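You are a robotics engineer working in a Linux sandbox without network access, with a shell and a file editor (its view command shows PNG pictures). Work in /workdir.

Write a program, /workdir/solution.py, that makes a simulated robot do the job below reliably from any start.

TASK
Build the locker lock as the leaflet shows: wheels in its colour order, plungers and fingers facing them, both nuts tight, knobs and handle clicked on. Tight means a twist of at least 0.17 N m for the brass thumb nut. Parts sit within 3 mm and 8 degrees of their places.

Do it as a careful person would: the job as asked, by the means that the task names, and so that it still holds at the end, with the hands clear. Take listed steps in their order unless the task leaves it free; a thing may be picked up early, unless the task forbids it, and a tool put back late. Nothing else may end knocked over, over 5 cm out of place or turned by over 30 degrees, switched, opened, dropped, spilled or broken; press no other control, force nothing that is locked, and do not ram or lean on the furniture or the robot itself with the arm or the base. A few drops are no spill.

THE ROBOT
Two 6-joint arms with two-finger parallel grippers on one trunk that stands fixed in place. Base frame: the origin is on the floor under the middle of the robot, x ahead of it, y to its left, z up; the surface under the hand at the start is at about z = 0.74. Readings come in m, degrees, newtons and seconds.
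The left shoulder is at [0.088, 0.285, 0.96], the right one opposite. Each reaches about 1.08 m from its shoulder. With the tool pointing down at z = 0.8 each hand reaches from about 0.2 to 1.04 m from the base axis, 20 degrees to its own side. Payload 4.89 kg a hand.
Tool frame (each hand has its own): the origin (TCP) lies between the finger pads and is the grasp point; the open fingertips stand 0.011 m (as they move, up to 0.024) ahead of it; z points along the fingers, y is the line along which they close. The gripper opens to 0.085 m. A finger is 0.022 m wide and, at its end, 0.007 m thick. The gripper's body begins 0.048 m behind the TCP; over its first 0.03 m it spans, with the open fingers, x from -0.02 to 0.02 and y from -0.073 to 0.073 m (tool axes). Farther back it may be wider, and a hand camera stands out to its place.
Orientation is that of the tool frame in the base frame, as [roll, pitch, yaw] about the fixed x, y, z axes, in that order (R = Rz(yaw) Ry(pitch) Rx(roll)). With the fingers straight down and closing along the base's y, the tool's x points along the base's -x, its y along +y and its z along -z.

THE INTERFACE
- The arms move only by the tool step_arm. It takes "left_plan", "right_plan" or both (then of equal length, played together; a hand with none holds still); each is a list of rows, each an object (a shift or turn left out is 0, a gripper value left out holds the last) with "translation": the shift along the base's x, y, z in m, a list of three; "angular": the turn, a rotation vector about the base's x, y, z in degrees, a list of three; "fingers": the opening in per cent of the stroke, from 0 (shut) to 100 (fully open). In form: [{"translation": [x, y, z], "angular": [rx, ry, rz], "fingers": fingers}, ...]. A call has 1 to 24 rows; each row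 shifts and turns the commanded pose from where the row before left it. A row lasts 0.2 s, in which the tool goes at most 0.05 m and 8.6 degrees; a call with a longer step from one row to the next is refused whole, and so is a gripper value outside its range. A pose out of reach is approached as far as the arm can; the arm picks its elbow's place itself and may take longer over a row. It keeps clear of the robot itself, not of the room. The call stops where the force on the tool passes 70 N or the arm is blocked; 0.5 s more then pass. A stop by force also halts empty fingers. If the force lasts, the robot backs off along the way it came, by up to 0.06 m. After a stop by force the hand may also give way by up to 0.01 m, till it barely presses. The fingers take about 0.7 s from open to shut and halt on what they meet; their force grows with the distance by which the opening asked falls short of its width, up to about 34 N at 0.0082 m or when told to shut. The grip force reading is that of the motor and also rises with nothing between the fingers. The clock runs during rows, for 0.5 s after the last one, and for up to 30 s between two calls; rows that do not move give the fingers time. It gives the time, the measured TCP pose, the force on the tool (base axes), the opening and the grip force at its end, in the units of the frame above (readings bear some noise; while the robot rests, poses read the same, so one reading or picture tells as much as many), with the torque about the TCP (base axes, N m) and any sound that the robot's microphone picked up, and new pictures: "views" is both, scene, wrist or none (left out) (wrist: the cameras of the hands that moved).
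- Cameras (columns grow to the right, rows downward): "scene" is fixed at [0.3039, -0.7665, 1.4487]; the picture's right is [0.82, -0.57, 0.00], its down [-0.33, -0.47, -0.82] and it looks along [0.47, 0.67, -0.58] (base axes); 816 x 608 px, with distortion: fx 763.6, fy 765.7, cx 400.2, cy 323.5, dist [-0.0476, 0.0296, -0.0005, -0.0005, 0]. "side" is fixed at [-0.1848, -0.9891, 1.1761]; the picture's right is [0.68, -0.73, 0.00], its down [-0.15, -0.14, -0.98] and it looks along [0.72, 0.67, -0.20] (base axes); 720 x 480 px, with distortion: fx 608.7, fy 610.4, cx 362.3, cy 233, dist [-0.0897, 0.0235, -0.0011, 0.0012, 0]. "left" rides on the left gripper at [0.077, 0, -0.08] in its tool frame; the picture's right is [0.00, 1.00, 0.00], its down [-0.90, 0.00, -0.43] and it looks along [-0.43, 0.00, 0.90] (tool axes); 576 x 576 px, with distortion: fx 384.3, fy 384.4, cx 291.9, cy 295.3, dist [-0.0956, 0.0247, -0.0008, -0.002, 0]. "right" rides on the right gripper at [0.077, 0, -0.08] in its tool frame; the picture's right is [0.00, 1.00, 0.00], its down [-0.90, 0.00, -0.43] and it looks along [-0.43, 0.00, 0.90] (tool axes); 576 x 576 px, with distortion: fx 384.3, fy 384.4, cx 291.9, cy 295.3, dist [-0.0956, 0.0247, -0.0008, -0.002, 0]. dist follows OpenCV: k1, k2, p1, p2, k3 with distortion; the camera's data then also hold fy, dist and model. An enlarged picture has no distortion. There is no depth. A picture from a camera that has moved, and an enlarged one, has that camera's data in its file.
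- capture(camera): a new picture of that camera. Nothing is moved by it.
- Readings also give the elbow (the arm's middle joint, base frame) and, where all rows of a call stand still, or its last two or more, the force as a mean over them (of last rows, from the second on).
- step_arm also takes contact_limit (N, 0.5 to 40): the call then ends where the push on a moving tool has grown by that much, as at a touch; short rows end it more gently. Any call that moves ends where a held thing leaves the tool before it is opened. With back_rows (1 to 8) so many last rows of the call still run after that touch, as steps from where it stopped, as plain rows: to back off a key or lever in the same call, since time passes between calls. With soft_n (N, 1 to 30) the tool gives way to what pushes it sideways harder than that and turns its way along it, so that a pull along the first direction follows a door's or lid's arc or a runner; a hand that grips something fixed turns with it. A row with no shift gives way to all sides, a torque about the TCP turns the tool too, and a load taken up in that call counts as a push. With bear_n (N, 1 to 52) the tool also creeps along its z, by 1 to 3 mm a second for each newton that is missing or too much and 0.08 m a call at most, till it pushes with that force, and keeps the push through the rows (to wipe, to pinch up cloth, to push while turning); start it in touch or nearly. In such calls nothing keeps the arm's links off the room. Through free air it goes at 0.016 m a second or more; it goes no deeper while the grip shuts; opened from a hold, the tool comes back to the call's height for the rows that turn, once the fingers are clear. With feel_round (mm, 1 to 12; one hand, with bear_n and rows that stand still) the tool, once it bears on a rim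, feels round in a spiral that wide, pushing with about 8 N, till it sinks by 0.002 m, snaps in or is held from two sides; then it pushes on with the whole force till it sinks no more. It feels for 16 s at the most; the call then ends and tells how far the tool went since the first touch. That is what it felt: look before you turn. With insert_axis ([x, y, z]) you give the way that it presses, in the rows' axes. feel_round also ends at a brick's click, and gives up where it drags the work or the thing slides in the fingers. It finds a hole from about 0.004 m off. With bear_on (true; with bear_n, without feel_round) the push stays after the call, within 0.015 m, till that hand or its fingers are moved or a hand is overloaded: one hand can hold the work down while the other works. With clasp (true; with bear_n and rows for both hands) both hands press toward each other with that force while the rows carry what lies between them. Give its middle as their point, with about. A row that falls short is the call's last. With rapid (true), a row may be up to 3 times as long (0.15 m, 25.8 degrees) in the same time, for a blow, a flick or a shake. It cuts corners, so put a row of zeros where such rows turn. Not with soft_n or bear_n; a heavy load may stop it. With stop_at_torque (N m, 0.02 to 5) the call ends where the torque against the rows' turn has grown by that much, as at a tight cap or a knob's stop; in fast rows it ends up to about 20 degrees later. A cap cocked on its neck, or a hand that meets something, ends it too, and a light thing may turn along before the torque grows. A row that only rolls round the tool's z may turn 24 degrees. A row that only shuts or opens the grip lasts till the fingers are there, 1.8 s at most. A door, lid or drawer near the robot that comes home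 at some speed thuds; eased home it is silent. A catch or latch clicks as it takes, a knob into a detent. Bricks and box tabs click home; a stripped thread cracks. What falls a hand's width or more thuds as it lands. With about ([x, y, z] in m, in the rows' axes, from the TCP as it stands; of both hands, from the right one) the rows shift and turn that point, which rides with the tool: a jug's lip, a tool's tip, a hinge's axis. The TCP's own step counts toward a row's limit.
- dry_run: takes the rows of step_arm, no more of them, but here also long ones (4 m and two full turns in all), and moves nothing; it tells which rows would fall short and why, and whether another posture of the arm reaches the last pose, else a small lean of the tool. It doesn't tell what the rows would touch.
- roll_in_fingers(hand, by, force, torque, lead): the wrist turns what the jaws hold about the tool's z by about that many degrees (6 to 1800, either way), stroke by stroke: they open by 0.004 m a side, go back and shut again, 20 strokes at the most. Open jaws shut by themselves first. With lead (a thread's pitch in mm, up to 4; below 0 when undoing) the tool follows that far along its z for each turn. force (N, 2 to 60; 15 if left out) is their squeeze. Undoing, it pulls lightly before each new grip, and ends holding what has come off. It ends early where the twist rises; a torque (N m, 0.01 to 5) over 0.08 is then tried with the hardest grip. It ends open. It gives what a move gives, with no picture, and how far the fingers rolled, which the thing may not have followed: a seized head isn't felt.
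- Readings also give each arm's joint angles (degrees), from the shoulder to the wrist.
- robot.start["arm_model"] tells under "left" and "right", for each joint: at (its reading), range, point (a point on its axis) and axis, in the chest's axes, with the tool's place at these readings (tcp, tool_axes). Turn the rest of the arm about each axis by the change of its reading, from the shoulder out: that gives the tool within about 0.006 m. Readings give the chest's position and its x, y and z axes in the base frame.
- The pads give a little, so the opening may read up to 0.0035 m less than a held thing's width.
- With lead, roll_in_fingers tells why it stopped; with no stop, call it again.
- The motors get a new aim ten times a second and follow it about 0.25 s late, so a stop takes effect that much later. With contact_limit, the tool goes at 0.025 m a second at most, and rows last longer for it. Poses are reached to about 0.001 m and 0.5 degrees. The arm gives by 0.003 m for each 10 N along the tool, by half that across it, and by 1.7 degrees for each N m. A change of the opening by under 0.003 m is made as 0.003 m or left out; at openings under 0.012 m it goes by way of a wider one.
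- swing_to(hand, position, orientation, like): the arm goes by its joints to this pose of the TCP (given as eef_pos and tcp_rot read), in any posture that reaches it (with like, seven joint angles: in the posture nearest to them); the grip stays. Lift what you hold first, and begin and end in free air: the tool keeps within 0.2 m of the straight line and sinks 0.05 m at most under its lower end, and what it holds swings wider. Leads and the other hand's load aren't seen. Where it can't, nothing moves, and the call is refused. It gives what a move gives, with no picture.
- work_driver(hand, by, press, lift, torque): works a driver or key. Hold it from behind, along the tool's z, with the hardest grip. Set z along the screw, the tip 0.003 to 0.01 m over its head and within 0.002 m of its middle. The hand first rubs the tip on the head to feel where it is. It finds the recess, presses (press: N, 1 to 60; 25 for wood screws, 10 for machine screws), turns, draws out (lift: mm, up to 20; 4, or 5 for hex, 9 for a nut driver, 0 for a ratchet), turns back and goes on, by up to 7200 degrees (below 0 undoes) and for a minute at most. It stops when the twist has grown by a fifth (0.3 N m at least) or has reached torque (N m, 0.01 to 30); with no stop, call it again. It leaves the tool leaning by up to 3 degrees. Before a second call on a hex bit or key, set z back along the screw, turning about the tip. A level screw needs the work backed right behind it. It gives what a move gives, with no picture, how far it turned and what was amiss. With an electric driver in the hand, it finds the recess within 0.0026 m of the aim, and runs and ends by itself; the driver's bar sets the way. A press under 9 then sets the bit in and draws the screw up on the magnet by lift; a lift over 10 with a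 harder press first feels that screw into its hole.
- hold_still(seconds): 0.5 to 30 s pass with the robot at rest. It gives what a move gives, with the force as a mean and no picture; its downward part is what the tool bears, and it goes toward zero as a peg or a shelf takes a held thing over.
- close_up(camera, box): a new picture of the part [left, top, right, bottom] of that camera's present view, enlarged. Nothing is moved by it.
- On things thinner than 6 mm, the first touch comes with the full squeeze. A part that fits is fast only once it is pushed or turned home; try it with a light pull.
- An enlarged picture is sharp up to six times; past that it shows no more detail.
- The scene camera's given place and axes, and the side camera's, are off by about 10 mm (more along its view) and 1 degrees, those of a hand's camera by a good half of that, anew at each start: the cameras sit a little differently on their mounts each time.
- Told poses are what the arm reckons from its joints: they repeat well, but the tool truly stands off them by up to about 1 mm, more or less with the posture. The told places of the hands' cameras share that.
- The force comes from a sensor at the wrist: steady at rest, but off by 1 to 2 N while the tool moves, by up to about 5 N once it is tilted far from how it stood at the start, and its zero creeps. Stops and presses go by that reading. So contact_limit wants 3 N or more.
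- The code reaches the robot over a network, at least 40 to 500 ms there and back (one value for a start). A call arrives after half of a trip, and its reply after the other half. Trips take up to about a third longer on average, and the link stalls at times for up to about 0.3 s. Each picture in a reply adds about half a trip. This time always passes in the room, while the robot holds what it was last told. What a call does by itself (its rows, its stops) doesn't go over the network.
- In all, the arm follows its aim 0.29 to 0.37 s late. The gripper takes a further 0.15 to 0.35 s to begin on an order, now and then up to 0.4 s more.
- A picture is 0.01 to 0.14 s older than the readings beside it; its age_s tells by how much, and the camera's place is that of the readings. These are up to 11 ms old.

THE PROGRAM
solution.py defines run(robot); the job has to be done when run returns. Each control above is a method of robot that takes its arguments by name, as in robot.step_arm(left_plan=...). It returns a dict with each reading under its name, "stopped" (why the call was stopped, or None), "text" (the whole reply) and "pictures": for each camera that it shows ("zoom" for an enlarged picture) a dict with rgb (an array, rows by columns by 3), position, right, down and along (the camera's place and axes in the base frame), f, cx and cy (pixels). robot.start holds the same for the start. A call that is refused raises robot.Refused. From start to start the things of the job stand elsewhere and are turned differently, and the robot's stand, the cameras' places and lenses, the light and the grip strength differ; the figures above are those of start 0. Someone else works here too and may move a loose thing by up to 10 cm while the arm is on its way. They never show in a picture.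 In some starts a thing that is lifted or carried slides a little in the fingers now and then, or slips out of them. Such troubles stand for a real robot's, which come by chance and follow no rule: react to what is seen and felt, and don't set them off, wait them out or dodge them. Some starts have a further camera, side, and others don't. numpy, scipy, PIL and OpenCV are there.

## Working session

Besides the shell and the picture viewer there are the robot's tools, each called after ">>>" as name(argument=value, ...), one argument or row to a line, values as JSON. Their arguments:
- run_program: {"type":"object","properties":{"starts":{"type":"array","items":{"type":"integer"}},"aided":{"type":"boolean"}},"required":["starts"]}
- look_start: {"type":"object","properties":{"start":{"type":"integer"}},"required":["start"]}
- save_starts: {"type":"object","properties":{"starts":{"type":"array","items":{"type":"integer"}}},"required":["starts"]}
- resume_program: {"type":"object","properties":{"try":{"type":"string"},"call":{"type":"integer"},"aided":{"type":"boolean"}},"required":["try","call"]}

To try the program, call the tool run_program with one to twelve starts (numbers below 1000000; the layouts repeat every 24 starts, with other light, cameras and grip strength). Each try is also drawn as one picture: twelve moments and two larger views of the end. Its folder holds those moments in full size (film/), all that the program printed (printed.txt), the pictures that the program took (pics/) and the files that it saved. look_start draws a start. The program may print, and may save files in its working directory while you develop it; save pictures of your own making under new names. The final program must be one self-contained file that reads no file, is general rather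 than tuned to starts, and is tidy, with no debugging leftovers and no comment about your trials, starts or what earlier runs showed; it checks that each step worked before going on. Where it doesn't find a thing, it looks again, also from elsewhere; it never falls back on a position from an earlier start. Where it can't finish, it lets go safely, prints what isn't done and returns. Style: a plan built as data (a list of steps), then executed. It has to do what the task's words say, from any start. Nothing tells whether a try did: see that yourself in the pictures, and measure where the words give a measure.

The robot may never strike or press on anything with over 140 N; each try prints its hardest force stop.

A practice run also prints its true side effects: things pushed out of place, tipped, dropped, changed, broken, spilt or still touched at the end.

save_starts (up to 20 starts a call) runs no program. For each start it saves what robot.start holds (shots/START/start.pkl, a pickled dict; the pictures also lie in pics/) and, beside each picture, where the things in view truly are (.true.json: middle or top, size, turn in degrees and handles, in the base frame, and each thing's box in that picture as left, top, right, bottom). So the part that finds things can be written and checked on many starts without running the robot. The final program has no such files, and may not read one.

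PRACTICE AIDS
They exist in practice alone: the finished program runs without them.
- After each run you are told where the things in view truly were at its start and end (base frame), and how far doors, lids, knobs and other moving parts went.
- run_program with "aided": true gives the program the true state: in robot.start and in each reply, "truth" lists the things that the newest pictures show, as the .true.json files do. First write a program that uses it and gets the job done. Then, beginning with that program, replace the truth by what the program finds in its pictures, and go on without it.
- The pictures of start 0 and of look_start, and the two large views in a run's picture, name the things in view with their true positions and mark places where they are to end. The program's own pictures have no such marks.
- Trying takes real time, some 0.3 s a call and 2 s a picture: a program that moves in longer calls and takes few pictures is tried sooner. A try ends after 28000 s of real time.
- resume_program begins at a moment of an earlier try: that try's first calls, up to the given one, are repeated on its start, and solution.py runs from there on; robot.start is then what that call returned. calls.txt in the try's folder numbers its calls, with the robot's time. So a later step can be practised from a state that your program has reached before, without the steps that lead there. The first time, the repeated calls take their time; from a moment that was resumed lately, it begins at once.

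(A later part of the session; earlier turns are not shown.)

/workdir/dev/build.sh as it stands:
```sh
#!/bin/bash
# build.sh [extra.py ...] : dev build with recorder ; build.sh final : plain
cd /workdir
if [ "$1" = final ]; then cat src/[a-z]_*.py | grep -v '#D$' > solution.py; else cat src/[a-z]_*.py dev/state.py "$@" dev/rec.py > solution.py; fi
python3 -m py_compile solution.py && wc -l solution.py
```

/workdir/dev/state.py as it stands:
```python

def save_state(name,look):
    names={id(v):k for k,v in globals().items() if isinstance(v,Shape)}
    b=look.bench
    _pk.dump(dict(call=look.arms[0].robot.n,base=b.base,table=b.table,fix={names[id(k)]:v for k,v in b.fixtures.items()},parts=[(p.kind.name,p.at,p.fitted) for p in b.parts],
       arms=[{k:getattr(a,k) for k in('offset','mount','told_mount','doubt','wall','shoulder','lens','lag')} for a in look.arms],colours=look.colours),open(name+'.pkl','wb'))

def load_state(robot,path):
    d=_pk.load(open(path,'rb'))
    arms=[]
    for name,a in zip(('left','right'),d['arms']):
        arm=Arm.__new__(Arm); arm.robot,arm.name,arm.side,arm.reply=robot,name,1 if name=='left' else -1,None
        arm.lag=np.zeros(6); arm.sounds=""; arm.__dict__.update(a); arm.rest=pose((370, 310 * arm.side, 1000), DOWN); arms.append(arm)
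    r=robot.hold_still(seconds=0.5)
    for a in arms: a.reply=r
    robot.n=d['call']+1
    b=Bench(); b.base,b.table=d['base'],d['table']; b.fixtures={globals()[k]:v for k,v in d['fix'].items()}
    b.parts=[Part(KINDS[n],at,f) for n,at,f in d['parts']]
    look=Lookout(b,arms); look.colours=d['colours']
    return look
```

```bash
cd /workdir; cat src/i_work.py src/j_steps.py
```

```text
# ---------------------------------------------------------------- moving one part

NUT_TORQUE = 0.26  # N m; 0.17 counts as tight
THREAD_LEAD = 1.0
GIVE = 0.3  # mm for each newton
# Where a part that catches is tried, one after the other: along x, along y, and how far its rim is turned.
PECKS = [(0, 0, 0), (0, 0, 0), (0, 0.9, 0), (0, 0, 1.3), (0, 0, -1.3), (0, -0.9, 0), (0.9, 0, 0), (-0.9, 0, 0),
         (0, 0, 3), (0, 0, -3), *(1.8 * heading(every(60, 30)))]


class Handling:
    """One move of one part, from the last look at it till the hand is clear again."""

    def __init__(self, lookout, move):
        self.lookout, self.bench = lookout, lookout.bench
        self.arm, self.part, self.grasp, self.place = move.arm, move.part, move.grasp, move.place
        self.kind, self.shape = move.part.kind, move.part.kind.shape
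        self.grip = inverse(move.grasp.come)  # the part's pose in the tool's frame
        self.support = np.inf  # how well the picture bore that pose out, once it has been measured
        self.on_level = (1.5, 1.5, 0, 0, 0, 3 if self.kind.period else 0)
        self.in_sight = True  # whether the part is known to be where the bench has it

    def tool_for(self, at, over=0.0):
        return raised(at, over) @ inverse(self.grip)

    def height(self):
        """How far the part still is over its place."""
        return (self.arm.tool @ self.grip - self.place.at)[2, 3]

    def holding(self):
        return not self.in_sight and self.arm.opening > 2.5 and self.arm.reading("finger_force") > 10

    def snapped(self):
        """Whether the part has been heard to snap on, and not to pop off since."""
        return self.place.finish == "click" and self.arm.sounds.rfind("snap") > self.arm.sounds.rfind("pop")

    def run(self):
        """Makes the move. Come what may, the hand ends empty and clear, and a part that is not in sight counts as lost."""
        print("MOVE", self.kind.name, self.arm.name, self.place.finish, 180 - lean_of(self.grasp.come), self.grasp.opening, "rough" * self.grasp.rough)  #D
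        try:
            self.approach()
            if self.grasp.width:
                self.transfer()
            else:
                self.drag()
        finally:
            if not self.in_sight:
                self.withdraw()
                self.bench.lose(self.part)

    def transfer(self):
        """Takes the part to its place, or back if that goes wrong."""
        origin = Place(self.part.at, fall=10)
        self.take()
        try:
            self.deliver()
        except Setback:
            if self.holding() and apart(self.part.at, origin.at) > 5:
                self.place, self.grasp = origin, replace(self.grasp, rough=True)
                self.deliver()
            raise

    def drag(self):
        """Presses on the part with the shut fingertips and, once the push has built up, slides it to its place."""
        arm, tool = self.arm, self.tool_for(self.part.at)
        self.in_sight = False
        arm.move(raised(tool, RUN_IN), raised(tool, -8), pace=5, contact_limit=4)
        if abs((arm.tool - tool)[2, 3]) > 5:
            raise Setback(f"the top of the {self.kind.name} is not felt where it was seen")
        pause, end = [arm.tool] * 4, shifted(arm.tool, (self.place.at - self.part.at)[:3, 3])
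        arm.move(*pause, end, pace=5, bear_n=10, insert_axis=[0, 0, -1])
        print("  dragged", difference(arm.tool, tool), arm.force)  #D

    def approach(self):
        arm, part, was = self.arm, self.part, self.part.at
        self.lookout.travel(arm, arm.drawn_in(self.tool_for(was) @ pose(-STAND_OFF * UP)), opening=self.grasp.opening)
        self.in_sight = self.lookout.confirm(arm, part)
        if not self.in_sight or apart(part.at, was) > 5 or np.linalg.norm(difference(part.at, was)[3:]) > 10:
            raise Setback(f"the {self.kind.name} is not as it was last seen")

    def take(self):
        """Grips the part and, while it still stands on a known level, measures how it sits in the fingers."""
        arm, part, tool = self.arm, self.part, self.tool_for(self.part.at)
        self.in_sight, arm.sounds = False, ""
        if not arm.move(*(arm.drawn_in(tool @ pose(-back * UP)) for back in (40, RUN_IN, 2, 0)), pace=5, idle=2, contact_limit=6):
            if np.linalg.norm((arm.tool - tool)[:3, 3]) > 1.5:
                raise Setback(f"the fingers met something on their way to the {self.kind.name}")
            arm.move(raised(arm.tool, 0.8))
        arm.fingers(0)
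        if abs(arm.opening - self.grasp.width) > 5 or not self.holding():
            raise Setback(f"the fingers shut to {arm.opening:.0f} mm on the {self.kind.name}")
        self.grip = inverse(self.grasp.held)
        if lean_of(tool @ self.grip) < 0.1 and not self.grasp.rough:
            view = arm.look(around(self.shape, tool @ self.grip, 4))
            aside = view.tool[:3, 1] * (1, 1, 0)
            centred = shifted(tool @ self.grip, aside * (aside @ ((view.tool - tool) @ self.grip)[:3, 3]))
            swing = yaw_of(self.grasp.come @ self.grip)
            starts = [centred @ flat(0, 0, 0, -left) for left in np.linspace(0, swing, int(abs(swing) / 2) + 1)]
            fits = [refine([view], self.shape, start, self.on_level, COARSE if starts[1:] else FINE) for start in starts]
            part.at = max(fits, key=lambda at: view.support(self.shape, at))
            self.grip, self.support = inverse(view.tool) @ part.at, max(view.support(self.shape, part.at), 0.7)
            print("  taken", arm.opening, view.support(self.shape, part.at), difference(part.at, centred), False)  #D

    def deliver(self):
        aside, over, spin = self.place.misfit(self.part)
        turnable = not self.kind.period or abs(spin) * self.shape.radius < 400
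        if self.place.finish and aside < 4 and over < self.place.depth - 2 and turnable:
            spins = np.linspace(spin, 0, int(abs(spin) / 8) + 2)[1:]
            self.arm.move(*(self.tool_for(self.place.at @ flat(0, 0, over + 0.3, a)) for a in spins), contact_limit=10)
        else:
            self.carry()
        if not self.lower():
            self.carry()
            if not self.lower(tolerance=3):
                raise Setback(f"the {self.kind.name} does not go down to its place")
        if self.place.finish == "screw":
            self.screw()
        elif self.place.finish == "click":
            self.click()
        tall = np.ptp(apply(self.place.at, self.shape.hull())[:, 2]) > 80  # a search from above would knock it over
        standing = (tall or not self.grasp.rough) and self.height() < 3
        self.let_go()
        if self.place.finish:
            self.inspect()
        else:
            self.in_sight = standing and self.lookout.confirm(self.arm, self.part)

    def has_slid(self):
        """Looks at the part in the fingers; if it sits otherwise than was thought, takes that over and says so."""
        view = self.arm.look(around(self.shape, self.arm.tool @ self.grip, 8))
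        was = view.tool @ self.grip
        print("  held", self.arm.opening, self.support, view.support(self.shape, was))  #D
        if view.support(self.shape, was) > self.support - 0.12:
            return False
        pads = view.tool @ pose(15 * UP)
        axes = np.array([np.cross(view.tool[:3, 1], was[:3, 2]), view.tool[:3, 1], was[:3, 2]])
        spread = (4, 4, 4, 8 * (self.shape is COVER), 8, 8 * bool(self.kind.period))
        fits = [(0.0, was), (0.04, refine([view], self.shape, was, self.on_level, COARSE))]
        reaches = (10, 7, 5, 4, *COARSE) if self.shape.radius > 50 else COARSE
        for x, z, pitch in itertools.product((-4, 0, 4), (-5, 0, 5), (-12, 0, 12)):
            start = pads @ pose((x, 0, z), turn((0, pitch, 0))) @ inverse(pads) @ was
            at = refine([view], self.shape, start, spread, reaches, axes=axes)
            fits.append((0.08 * (self.support < np.inf) + gap_between(self.kind, at, was) / 300, at))
        at = max(fits, key=lambda item: view.support(self.shape, item[1]) - item[0])[1]
        print("  slid", view.support(self.shape, at), difference(at, was))  #D
        if view.support(self.shape, at) < 0.66 * min(self.support, 0.9):
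            if self.place.finish:
                raise Setback(f"the {self.kind.name} cannot be made out in the fingers")
            return False
        self.grip, self.support = inverse(view.tool) @ at, max(view.support(self.shape, at), 0.7)
        return gap_between(self.kind, at, was) > 1.5

    def carry(self):
        """Lifts the part clear and brings it just over where it starts to slide on."""
        arm, part, place = self.arm, self.part, self.place
        hub = next((p for p in self.bench.parts if place.finish == "click" and p.fitted and p.distance(place.at[:3, 3]) < -3), None)
        sunk = -Relief(self.bench.things(but=part), 3).room(arm.tool @ self.grip, self.shape.skin(4))
        try:
            if not arm.move(arm.drawn_in(raised(arm.aim, max(15, sunk + 4))), pace=5, idle=0, contact_limit=15):
                raise Setback(f"the {self.kind.name} did not come up")
            for _ in range(3):
                part.at = arm.aim @ self.grip
                if place.finish and not arm.reaches(self.tool_for(place.at, place.depth), 0.5):
                    raise Setback(f"the {self.kind.name} cannot be fitted as it is held now")
                over = place.depth + (38 if hub else CLEARANCE)
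                self.lookout.travel(arm, arm.drawn_in(self.tool_for(place.at, over)), load=part)
                if not self.holding():
                    raise Setback(f"the {self.kind.name} slipped out of the fingers")
                if self.grasp.rough or not self.has_slid():
                    break
        finally:
            part.at = arm.tool @ self.grip
        if place.finish:
            self.lookout.true_arm(arm, hub)
        arm.move(*(self.tool_for(place.at, place.depth + gap) for gap in (7, 2)), pace=5, idle=2, contact_limit=7)
        print("  aimed", difference(arm.tool @ self.grip, place.at))  #D

    def lower(self, tolerance=1.5):
        """Lets the part down by touch, trying round about if it catches; tells whether it got to its place.

        At each halt it gives way to a push from the side; on a hub, which that would turn, it halts halfway.
        """
        arm, place, opening = self.arm, self.place, round(self.arm.opening)
        room = Relief(self.bench.things(but=self.part), 1).room(self.tool_for(place.at), hand_points(opening, opening + 6))
        rest = place.proud + (np.clip(2 - room, 0, place.fall) if room < 0 else 0)
        pecks = [flat(x, y, 0, np.degrees(rim / self.shape.radius)) for x, y, rim in PECKS if self.kind.period or not rim]
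        middle, stalls, lowest, unloaded = self.grip, 0, self.height(), arm.force
        while stalls < len(pecks) and self.holding():
            self.grip = middle @ inverse(pecks[stalls])
            if stalls > 1:
                arm.move(raised(arm.tool, 1.5), self.tool_for(place.at, self.height() + 1.5), contact_limit=12)
            if place.finish == "click" and lowest > place.depth - 2.5:
                arm.move(self.tool_for(place.at, place.depth - 4), pace=2.5, idle=3, contact_limit=5)
            else:
                arm.move(self.tool_for(place.at, rest - 1), pace=2.5, contact_limit=10 if stalls else 7)
            print("  lowered", difference(arm.tool @ self.grip, place.at), arm.force, stalls)  #D
            if self.height() < rest + 1.5 or self.snapped() or not place.finish:
                break
            if self.height() < lowest - 1.2:
                push = arm.force - unloaded
                give = np.clip(GIVE * push, -1.2, 1.2) * (1, 1, 0) * (np.linalg.norm(push[:2]) > push[2])
                middle, stalls = shifted(self.grip, -give @ arm.tool[:3, :3]), 0
            stalls, lowest = stalls + 1, min(lowest, self.height())
        else:
            self.grip = middle
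        if not self.holding():
            raise Setback(f"the {self.kind.name} slipped out of the fingers")
        return self.height() < rest + tolerance or self.snapped() or not place.finish

    def screw(self):
        """Runs the nut down and tightens it, with the tool on the stud's axis."""
        arm, place = self.arm, self.place
        level = self.height() + (place.at @ self.grasp.held)[2, 3]
        on_axis = pose(np.r_[(arm.tool @ self.grip)[:2, 3], level], tool_axes(yaw_of(arm.tool[:3, :3] @ DOWN)))
        if np.linalg.norm(difference(on_axis, arm.tool)) > 2:
            arm.fingers(self.grasp.opening)
            arm.move(on_axis, pace=2, contact_limit=6)
        for _ in range(5):
            tight = arm.screw(1800, NUT_TORQUE, THREAD_LEAD)
            view = arm.look(around(self.shape, place.at, 10))
            gap = max(np.arange(0, place.proud + 2, 0.5), key=lambda gap: view.support(
                self.shape, refine([view], self.shape, raised(place.at, gap), self.on_level, FINE[3:])) - gap / 100)
            print("  screwed", tight, gap, self.height())  #D
            if tight and gap < 2.2:
                return
            if tight:
                arm.screw(-200, NUT_TORQUE, -THREAD_LEAD)
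            elif self.height() > gap + 1.5:
                arm.fingers(self.grasp.opening)
                arm.move(raised(arm.tool, gap + 0.7 - self.height()), pace=2, contact_limit=6)
        raise Setback("a nut does not run down tight")

    def click(self):
        """Presses the part home till it is heard to snap or withstands a light pull."""
        arm = self.arm
        for push in (24, 32, 40):
            arm.move(raised(arm.tool, -push), pace=2, contact_limit=push)
            print("  pressed", arm.sounds, self.height(), arm.force)  #D
            arm.lag = np.zeros(6)
            if self.snapped():
                return
            arm.sounds = ""
            if not arm.move(raised(arm.tool, 8), pace=1, contact_limit=4) and self.holding() and "pop" not in arm.sounds:
                return
        raise Setback(f"the {self.kind.name} does not click on")

    def let_go(self):
        arm = self.arm
        arm.move(raised(arm.tool, 0.3), idle=0)
        arm.fingers(max(self.grasp.width + 6, arm.opening, 13))
        self.part.at = self.place.at
        arm.move(arm.aim @ pose(-RUN_IN * UP), arm.drawn_in(arm.aim @ pose(-STAND_OFF * UP)), pace=14)

    def inspect(self):
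        """Checks that the part sits in its place."""
        part, others = self.part, self.bench.things(but=self.part)
        view = self.arm.look(around(self.shape, part.at, 10))
        at = refine([view], self.shape, part.at, self.on_level, screens=others)
        print("  left", difference(at, part.at), view.support(self.shape, at, others))  #D
        if view.support(self.shape, at, others) < 0.5 or apart(at, part.at) > (2 if self.place.finish == "seat" else 4):
            raise Setback(f"the {self.kind.name} is not where it was left")
        self.in_sight = part.fitted = True

    def withdraw(self):
        """Sets down whatever the hand still holds, right where it is, and backs away."""
        arm = self.arm
        if self.holding():
            arm.move(raised(arm.tool, TABLE_Z + 10 - arm.tool[2, 3]), pace=4, contact_limit=6)
            arm.move(raised(arm.tool, 0.5), idle=0)
            arm.fingers(arm.opening + 10)
        arm.move(arm.drawn_in(arm.tool @ pose(-40 * UP)), pace=10)


# ---------------------------------------------------------------- the plan

MOST_TRIES = 18


@dataclass
class Fit:
    """One part to fit: where it belongs on the base, how far it slides on, and how it is made fast. See Place."""
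    name: str
    seat: tuple
    depth: float
    finish: str = "seat"
    lean: float = 30.0
    fall: float = 0.0
    proud: float = 0.0
    part: Part = None  # the one that was used
    tries: int = 0
    setbacks: int = 0

    @property
    def done(self):
        return bool(self.part and self.part.fitted)


@dataclass
class Review:
    """A second look at fitted parts, which later steps might have disturbed; it undoes the step of one that is off."""
    name: str
    shapes: tuple
    most_turn: float
    done: bool = False
    tries: int = 0
    setbacks: int = 0


def build_plan(colours):
    """The leaflet's panels in their order, with the wheels' colours as read from it."""
    return [
        *(Fit("spacer", (x, 0, FLOOR), 38) for x in STUDS_X),
        *(Fit("collar", (x, 0, FLOOR), 30) for x in WHEELS_X),
        *(Fit(f"{colour} wheel", (x, 0, 31), 21) for colour, x in zip(colours, WHEELS_X)),
        *(Fit("click spring", (x, SOCKETS_Y + 0.3, FLOOR), 6) for x in WHEELS_X),
        Fit("cam", (CAM_X, 0, FLOOR), 30),
        Fit("fence", (WHEELS_X[1], FENCE_Y, FLOOR), 16),
        Review("the check of the inner parts", (WHEEL, SPRING, CAM, FENCE), most_turn=3.5),
        Fit("cover", (0, 0, 42), 19, lean=50, fall=7),
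        *(Fit("nut", (x, 0, 48), 12, "screw", lean=0, proud=6.3) for x in STUDS_X),
        Fit("handle", (CAM_X, 0, 50), 11.5, "click", lean=12, proud=1.8),
        *(Fit("knob", (x, 0, 50), 11, "click", lean=12, proud=1.3) for x in WHEELS_X),
        Review("the check of the knobs and the handle", (HANDLE, KNOB), most_turn=5.5),
    ]


class Job:
    """Looks the table over and then carries the plan out, step by step."""

    def __init__(self, robot):
        self.arms = [Arm(robot, "left"), Arm(robot, "right")]
        self.bench = Bench()
        self.lookout = Lookout(self.bench, self.arms)
        self.plan = []

    @staticmethod
    def insist(action, *arguments):
        for _ in range(3):
            try:
                return action(*arguments)
            except Setback as setback:
                print("SETBACK", setback)  #D
                why = setback
        raise Stuck(why)

    def prepare(self):
        lookout, (left, right) = self.lookout, self.arms
        for action, arm in ((lookout.find_base, right), (lookout.calibrate, right), (lookout.calibrate, left),
                            (lookout.find_table, left), (lookout.read_leaflet, left)):
            self.insist(action, arm)
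        self.plan = build_plan(lookout.colours)
        self.bench.wanted = [KINDS[step.name] for step in self.plan if isinstance(step, Fit)]
        self.insist(lookout.survey)

    def execute(self):
        """Works on the first step that is not done, till there is none."""
        actions = {Fit: self.fit, Review: self.review}
        while step := next((step for step in self.plan if not step.done), None):
            save_state("s%d" % self.plan.index(step) + "x" * bool(step.tries), self.lookout)  #D
            if step.tries == MOST_TRIES:
                raise Stuck(f"{MOST_TRIES} tries at one step came to nothing")
            step.tries += 1
            try:
                actions[type(step)](step)
            except Setback:
                print("SETBACK", __import__("sys").exc_info()[1])  #D
                step.setbacks += 1
                for before, after in zip(self.plan, self.plan[1:]):
                    if after is step and isinstance(before, Review):
                        before.done, before.tries = False, 0

    def goal(self, step):
        return Place(self.bench.base @ pose(step.seat), step.depth, step.lean, step.fall, step.proud, step.finish)

    def find(self, step):
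        """Makes sure that the step's part is on the bench; one that sits in its place unaided completes the step."""
        kind, goal = KINDS[step.name], self.goal(step)
        if kind in self.bench.missing():
            self.lookout.look_in_place(kind, goal.at)
        if kind in self.bench.missing():
            self.lookout.seek(kind)
        seated = [part for part in self.bench.loose(kind) if goal.holds(part)]
        if seated and step.finish == "seat":
            step.part, seated[0].at, seated[0].fitted = seated[0], goal.at, True

    def fit(self, step):
        """Makes one move towards having a part of the step's kind in its place; one that lies on the base goes first."""
        bench, kind, goal = self.bench, KINDS[step.name], self.goal(step)
        self.find(step)
        if step.done:
            return
        parts = sorted(bench.loose(kind), key=lambda part: apart(part.at, goal.at))
        parts = [part for part in parts if bench.over_base(part.middle)][:1] or parts
        moves = [move for part in parts if (move := next_move(bench, self.arms, part, goal, step.setbacks))]
        if not moves:
            bench.lose(parts[0])
            raise (Stuck if step.setbacks > 4 else Setback)(f"no {kind.name} can be gripped")
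        move = min(moves, key=lambda m: m.cost + apart(m.part.at, goal.at) / 200)
        Handling(self.lookout, move).run()
        step.part = move.part if move.part.fitted else None

    def review(self, step):
        """Takes loose parts off the base, one at each try; then looks the step's parts over, unless they are covered."""
        bench, later = self.bench, self.plan[self.plan.index(step) + 1:]
        for other in later:
            if isinstance(other, Fit) and not other.done:
                self.find(other)
        strays = [part for part in bench.parts if not part.fitted and bench.over_base(part.middle)]
        if strays and (move := next_move(bench, self.arms, strays[0], None, step.setbacks)):
            Handling(self.lookout, move).run()
            return
        parts = [part for part in bench.parts if part.fitted and part.kind.shape in step.shapes]
        if not strays and not any(other.done for other in later):
            self.lookout.review(parts, step.most_turn)
        for other in self.plan:
            if isinstance(other, Fit) and not other.done:
                other.part = None
        step.done = all(part.fitted for part in parts) or step.tries > 4

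    def stand_clear(self):
        for arm in self.arms:
            self.insist(self.lookout.travel, arm, arm.rest)


def run(robot):
    job = Job(robot)
    try:
        try:
            job.prepare()
            job.execute()
        finally:
            job.stand_clear()
    except (Stuck, robot.Refused) as why:
        undone = [step.name for step in job.plan if not step.done] if job.plan else ["the whole lock"]
        print(f"Stopped because {why}. Not done: {', '.join(undone) or 'taking the hands away'}.")
```

```bash
cd /workdir; cat src/e_arm.py src/f_bench.py
```

```text
# ---------------------------------------------------------------- the arms

FULL_STRETCH = 817.0  # upper arm and forearm in line
WRIST_ASIDE = 134.0  # from the arm's plane to the wrist
WRIST_LINK = 100.0
TOOL_LENGTH = 242.0  # from the wrist to the TCP
ARM_RADIUS = 48.0
DOWN = np.diag([-1.0, 1.0, -1.0])


def tool_axes(yaw, lean=0.0, towards=0.0):
    """Fingers down and the camera looking along yaw, then leaned so that the fingers point towards a bearing."""
    return turn(lean * heading(towards - 90)) @ turn((0, 0, yaw)) @ DOWN


@dataclass
class Posture:
    slack: np.ndarray  # what is left of the arm's stretch
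    roll: np.ndarray  # the last joint, counter-clockwise seen from behind the tool
    room: np.ndarray  # the gap to the wall


class Arm:
    """One arm with its hand and camera."""

    def __init__(self, robot, name):
        self.robot, self.name = robot, name
        self.side = 1 if name == "left" else -1
        self.reply = robot.start
        self.offset = np.zeros(3)  # what the arm's own reckoning is short of
        self.shoulder = 1000 * (np.array(robot.start["arm_model"][name]["point"][0]) + robot.start["chest position"])
        self.lens = robot.start["pictures"][name]
        self.told_mount = inverse(self.tool) @ camera_pose(self.lens)
        self.mount, self.doubt = self.told_mount, 12.0
        self.wall = flat(0, 1e4, 0)  # its y points into the wall
        self.rest = pose((370, 310 * self.side, 1000), DOWN)
        self.lag = np.zeros(6)  # from the tool to the pose last commanded
        self.sounds = ""  # what has been heard during its moves

    def reading(self, what):
        return np.array(self.reply[f"{self.name}_{what}"], float)

    @property
    def tool(self):
        axes = Rotation.from_euler("xyz", self.reading("tcp_rot"), degrees=True).as_matrix()
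        return pose(1000 * self.reading("eef_pos") + self.offset, axes)

    @property
    def aim(self):
        return nudged(self.tool, self.lag)

    @property
    def opening(self):
        return 1000 * float(self.reading("grip_width"))

    @property
    def force(self):
        return self.reading("ft_force")

    def posture(self, tool):
        """How the arm stands for a tool pose, or for an array of them."""
        x, z = tool[..., :3, 0], tool[..., :3, 2]
        wrist = tool[..., :3, 3] - TOOL_LENGTH * z - self.shoulder
        aside = np.degrees(np.arcsin(np.minimum(1.0, WRIST_ASIDE / np.linalg.norm(wrist[..., :2], axis=-1))))
        across = heading(bearing(wrist) + self.side * aside + 90)
        link = np.cross(z, across)
        link /= np.linalg.norm(link, axis=-1, keepdims=True) + 1e-9
        forearm_end = wrist - WRIST_LINK * link + self.side * WRIST_ASIDE * across
        roll = np.degrees(np.arctan2((np.cross(link, x) * z).sum(-1), -(link * x).sum(-1)))
        depth = inverse(self.wall)[1]
        joints = (np.stack([wrist, forearm_end]) + self.shoulder) @ depth[:3] + depth[3]
        hand = (depth @ tool)[..., :3] @ HAND_CORNERS.T + (depth @ tool)[..., 3:]
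        return Posture(FULL_STRETCH - np.linalg.norm(forearm_end, axis=-1), roll,
                       -np.maximum(joints.max(0) + ARM_RADIUS, hand.max(-1)))

    def reaches(self, tool, slack=3.0):
        posture = self.posture(tool)
        return (posture.slack > slack) & (np.abs(posture.roll) < 168) & (posture.room > 15) & (self.side * tool[..., 1, 3] > -250)

    def drawn_in(self, tool):
        """The nearest pose with these axes that is in reach and off the wall."""
        for _ in range(4):
            posture = self.posture(tool)
            if posture.slack > 2 and posture.room > 13:
                break
            inward = heading(bearing(self.shoulder - tool[:3, 3]))
            tool = shifted(tool, max(0.0, 2.5 - posture.slack) * inward - max(0.0, 14 - posture.room) * self.wall[:3, 1])
        return tool

    def eye_at(self, position, axes):
        """The tool pose that brings the camera to a position, as nearly as the arm can."""
        return self.drawn_in(pose(position - axes @ self.mount[:3, 3], axes))

    def way(self, start, end, pace):
        """Poses from start to end, one for each row, turning the way that the last joint allows."""
        spin = yaw_of(end[:3, :3] @ start[:3, :3].T)
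        spin += 360 * np.round((self.posture(end).roll - self.posture(start).roll - spin) / 360)
        rest = turn_of(turn((0, 0, -spin)) @ end[:3, :3] @ start[:3, :3].T)
        shift = end[:3, 3] - start[:3, 3]
        count = int(np.ceil(max(np.linalg.norm(shift) / pace, np.linalg.norm(rest + spin * UP) / 8.0, 1e-6)))
        return [self.drawn_in(pose(start[:3, 3] + t * shift, turn(t * spin * UP) @ turn(t * rest) @ start[:3, :3]))
                for t in np.arange(1, count) / count] + [end]

    def play(self, rows, **options):
        """Runs the rows; tells whether they ran to their end."""
        for batch in (rows[first:first + 24] for first in range(0, len(rows), 24)):
            aim = self.aim
            for row in batch:
                aim = nudged(aim, np.r_[1000 * np.array(row.get("translation", (0, 0, 0))), row.get("angular", (0, 0, 0))])
            self.reply = self.robot.step_arm(**{f"{self.name}_plan": batch}, **options)
            self.sounds += str(self.reply.get("heard") or "")
            lag, load = difference(aim, self.tool), np.linalg.norm(self.force)
            followed = not self.reply["stopped"] and "bear_n" not in options and np.linalg.norm(lag) < max(4, load)
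            self.lag = lag * followed * (1.0 if load > 2 else 0.75)
            if self.reply["stopped"] or np.linalg.norm(lag[:3]) > 12:
                return False
        return True

    def move(self, *goals, pace=46.0, opening=None, idle=1, **options):
        rows, here = [], self.aim
        for goal in goals:
            for there in self.way(here, goal, pace):
                shift, spin = there[:3, 3] - here[:3, 3], turn_of(there[:3, :3] @ here[:3, :3].T)
                count = int(max(np.linalg.norm(shift) / 49.5, np.linalg.norm(spin) / 8.5)) + 1
                rows += [{"translation": (shift / count / 1000).tolist(), "angular": (spin / count).tolist()}] * count
                here = there
        if opening is not None:
            rows[len(rows) // 2] = dict(rows[len(rows) // 2], fingers=100 * min(opening / STROKE, 1.0))
        return self.play(rows + [{}] * idle, **options)

    def roll(self, by, **options):
        """Turns the tool about its own z, clockwise seen from behind."""
        count = int(abs(by) / 23) + 1
        return self.play([{"angular": (self.tool[:3, 2] * by / count).tolist()}] * count + [{}], **options)

    def screw(self, by, torque, lead):
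        """Turns what is between the fingers, stroke by stroke; tells whether the twist rose to the torque."""
        self.reply = self.robot.roll_in_fingers(hand=self.name, by=by, torque=torque, lead=lead)
        self.lag = np.zeros(6)
        return "rose to the torque" in (self.reply["stopped"] or "")

    def fingers(self, opening):
        return self.play([{"fingers": 100 * float(np.clip(opening / STROKE, 0, 1))}])

    def look(self, points=None):
        """A picture that just holds the points, or the camera's whole view."""
        size = len(self.lens["rgb"])
        box = [0, 0, size, size]
        if points is not None:
            seen = apply(inverse(self.tool @ self.mount), points)
            rays = np.clip(seen[:, :2] / np.maximum(seen[:, 2:], 10), -1, 1)
            rays *= 1 + self.lens["dist"][0] * (rays ** 2).sum(1, keepdims=True)
            uv = np.clip(self.lens["f"] * rays + (self.lens["cx"], self.lens["cy"]), 0, size)
            half = int(np.clip(np.ptp(uv, axis=0).max() / 2, size / 12, size / 2))
            u, v = np.clip((uv.min(0) + uv.max(0)) / 2, half, size - half).astype(int).tolist()
            box = [u - half, v - half, u + half, v + half]
        picture = self.robot.close_up(camera=self.name, box=box)["pictures"]["zoom"]
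        tool = shifted(camera_pose(picture) @ inverse(self.told_mount), self.offset)
        return View(picture, tool, tool @ self.mount, self.doubt, self.opening)


# ---------------------------------------------------------------- what stands on the table

class Setback(Exception):
    """Something did not go as meant; worth another look and another try."""


class Stuck(Exception):
    """The job cannot go on."""


@dataclass(eq=False)
class Part:
    kind: Kind
    at: np.ndarray
    fitted: bool = False

    @property
    def middle(self):
        return apply(self.at, self.kind.shape.middle)

    def distance(self, point):
        return self.kind.shape.distance(apply(inverse(self.at), point))


class Bench:
    """The table and everything on it, as last seen."""

    def __init__(self):
        self.base = self.table = None
        self.fixtures = {}
        self.parts = []
        self.wanted = []  # the kind of each part that the lock needs
        self.last_seen = {}  # for a kind, where one went missing

    def things(self, but=None):
        return [*self.fixtures.items(), *((p.kind.shape, p.at) for p in self.parts if p is not but)]

    def loose(self, kind):
        return [p for p in self.parts if p.kind is kind and not p.fitted]

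    def missing(self):
        return {kind for kind in self.wanted if sum(p.kind is kind for p in self.parts) < self.wanted.count(kind)}

    def add(self, kind, at):
        """Notes a sighting, in place of any earlier one of the same part."""
        core = apply(at, kind.shape.middle * UP)
        self.parts = [p for p in self.parts if p.kind is not kind or p.fitted or p.distance(core) > 0] + [Part(kind, at)]
        if kind.shape is COVER:
            self.fixtures.setdefault(STICKS, at)

    def lose(self, part):
        self.parts.remove(part)
        part.fitted, self.last_seen[part.kind] = False, part.middle

    def covers(self, spot):
        """Whether a known part accounts for what is seen at a spot."""
        return any(p.distance(spot) < 9 for p in self.parts)

    def over_base(self, spot):
        return (np.abs(apply(inverse(self.base), spot)) < BASE.high)[:2].all()


class Relief:
    """The height of whatever stands on each square millimetre of the table, grown sideways by a margin."""

    CORNER, SIZE = np.array([200, -900]), np.array([1200, 1800])

    def __init__(self, things, margin, ground=TABLE_Z):
        self.heights = np.full(self.SIZE[::-1], ground, np.float32)
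        hulls = [apply(at, s.hull()) for shape, at in things for s in shape.solids]
        for hull in sorted(hulls, key=lambda h: h[:, 2].max()):
            outline = cv2.convexHull(np.rint(hull[:, :2] - self.CORNER).astype(np.int32))
            cv2.fillConvexPoly(self.heights, outline, max(hull[:, 2].max(), ground))
        self.heights = cv2.dilate(self.heights, disc(margin))

    def under(self, points):
        cells = np.clip(np.rint(points[..., :2] - self.CORNER).astype(int), 0, self.SIZE - 1)
        return self.heights[cells[..., 1], cells[..., 0]]

    def room(self, at, points):
        """How far points that ride on a pose could sink before they touch."""
        points = apply(at, points)
        return (points[:, 2] - self.under(points)).min()


@functools.lru_cache
def hand_points(*openings):
    return np.vstack([CAMERA_AND_WRIST.skin(10), *(hand_shape(round(opening)).skin(4) for opening in openings)])
```

```bash
cd /workdir; dev/build.sh
```

```text
2198 solution.py
```

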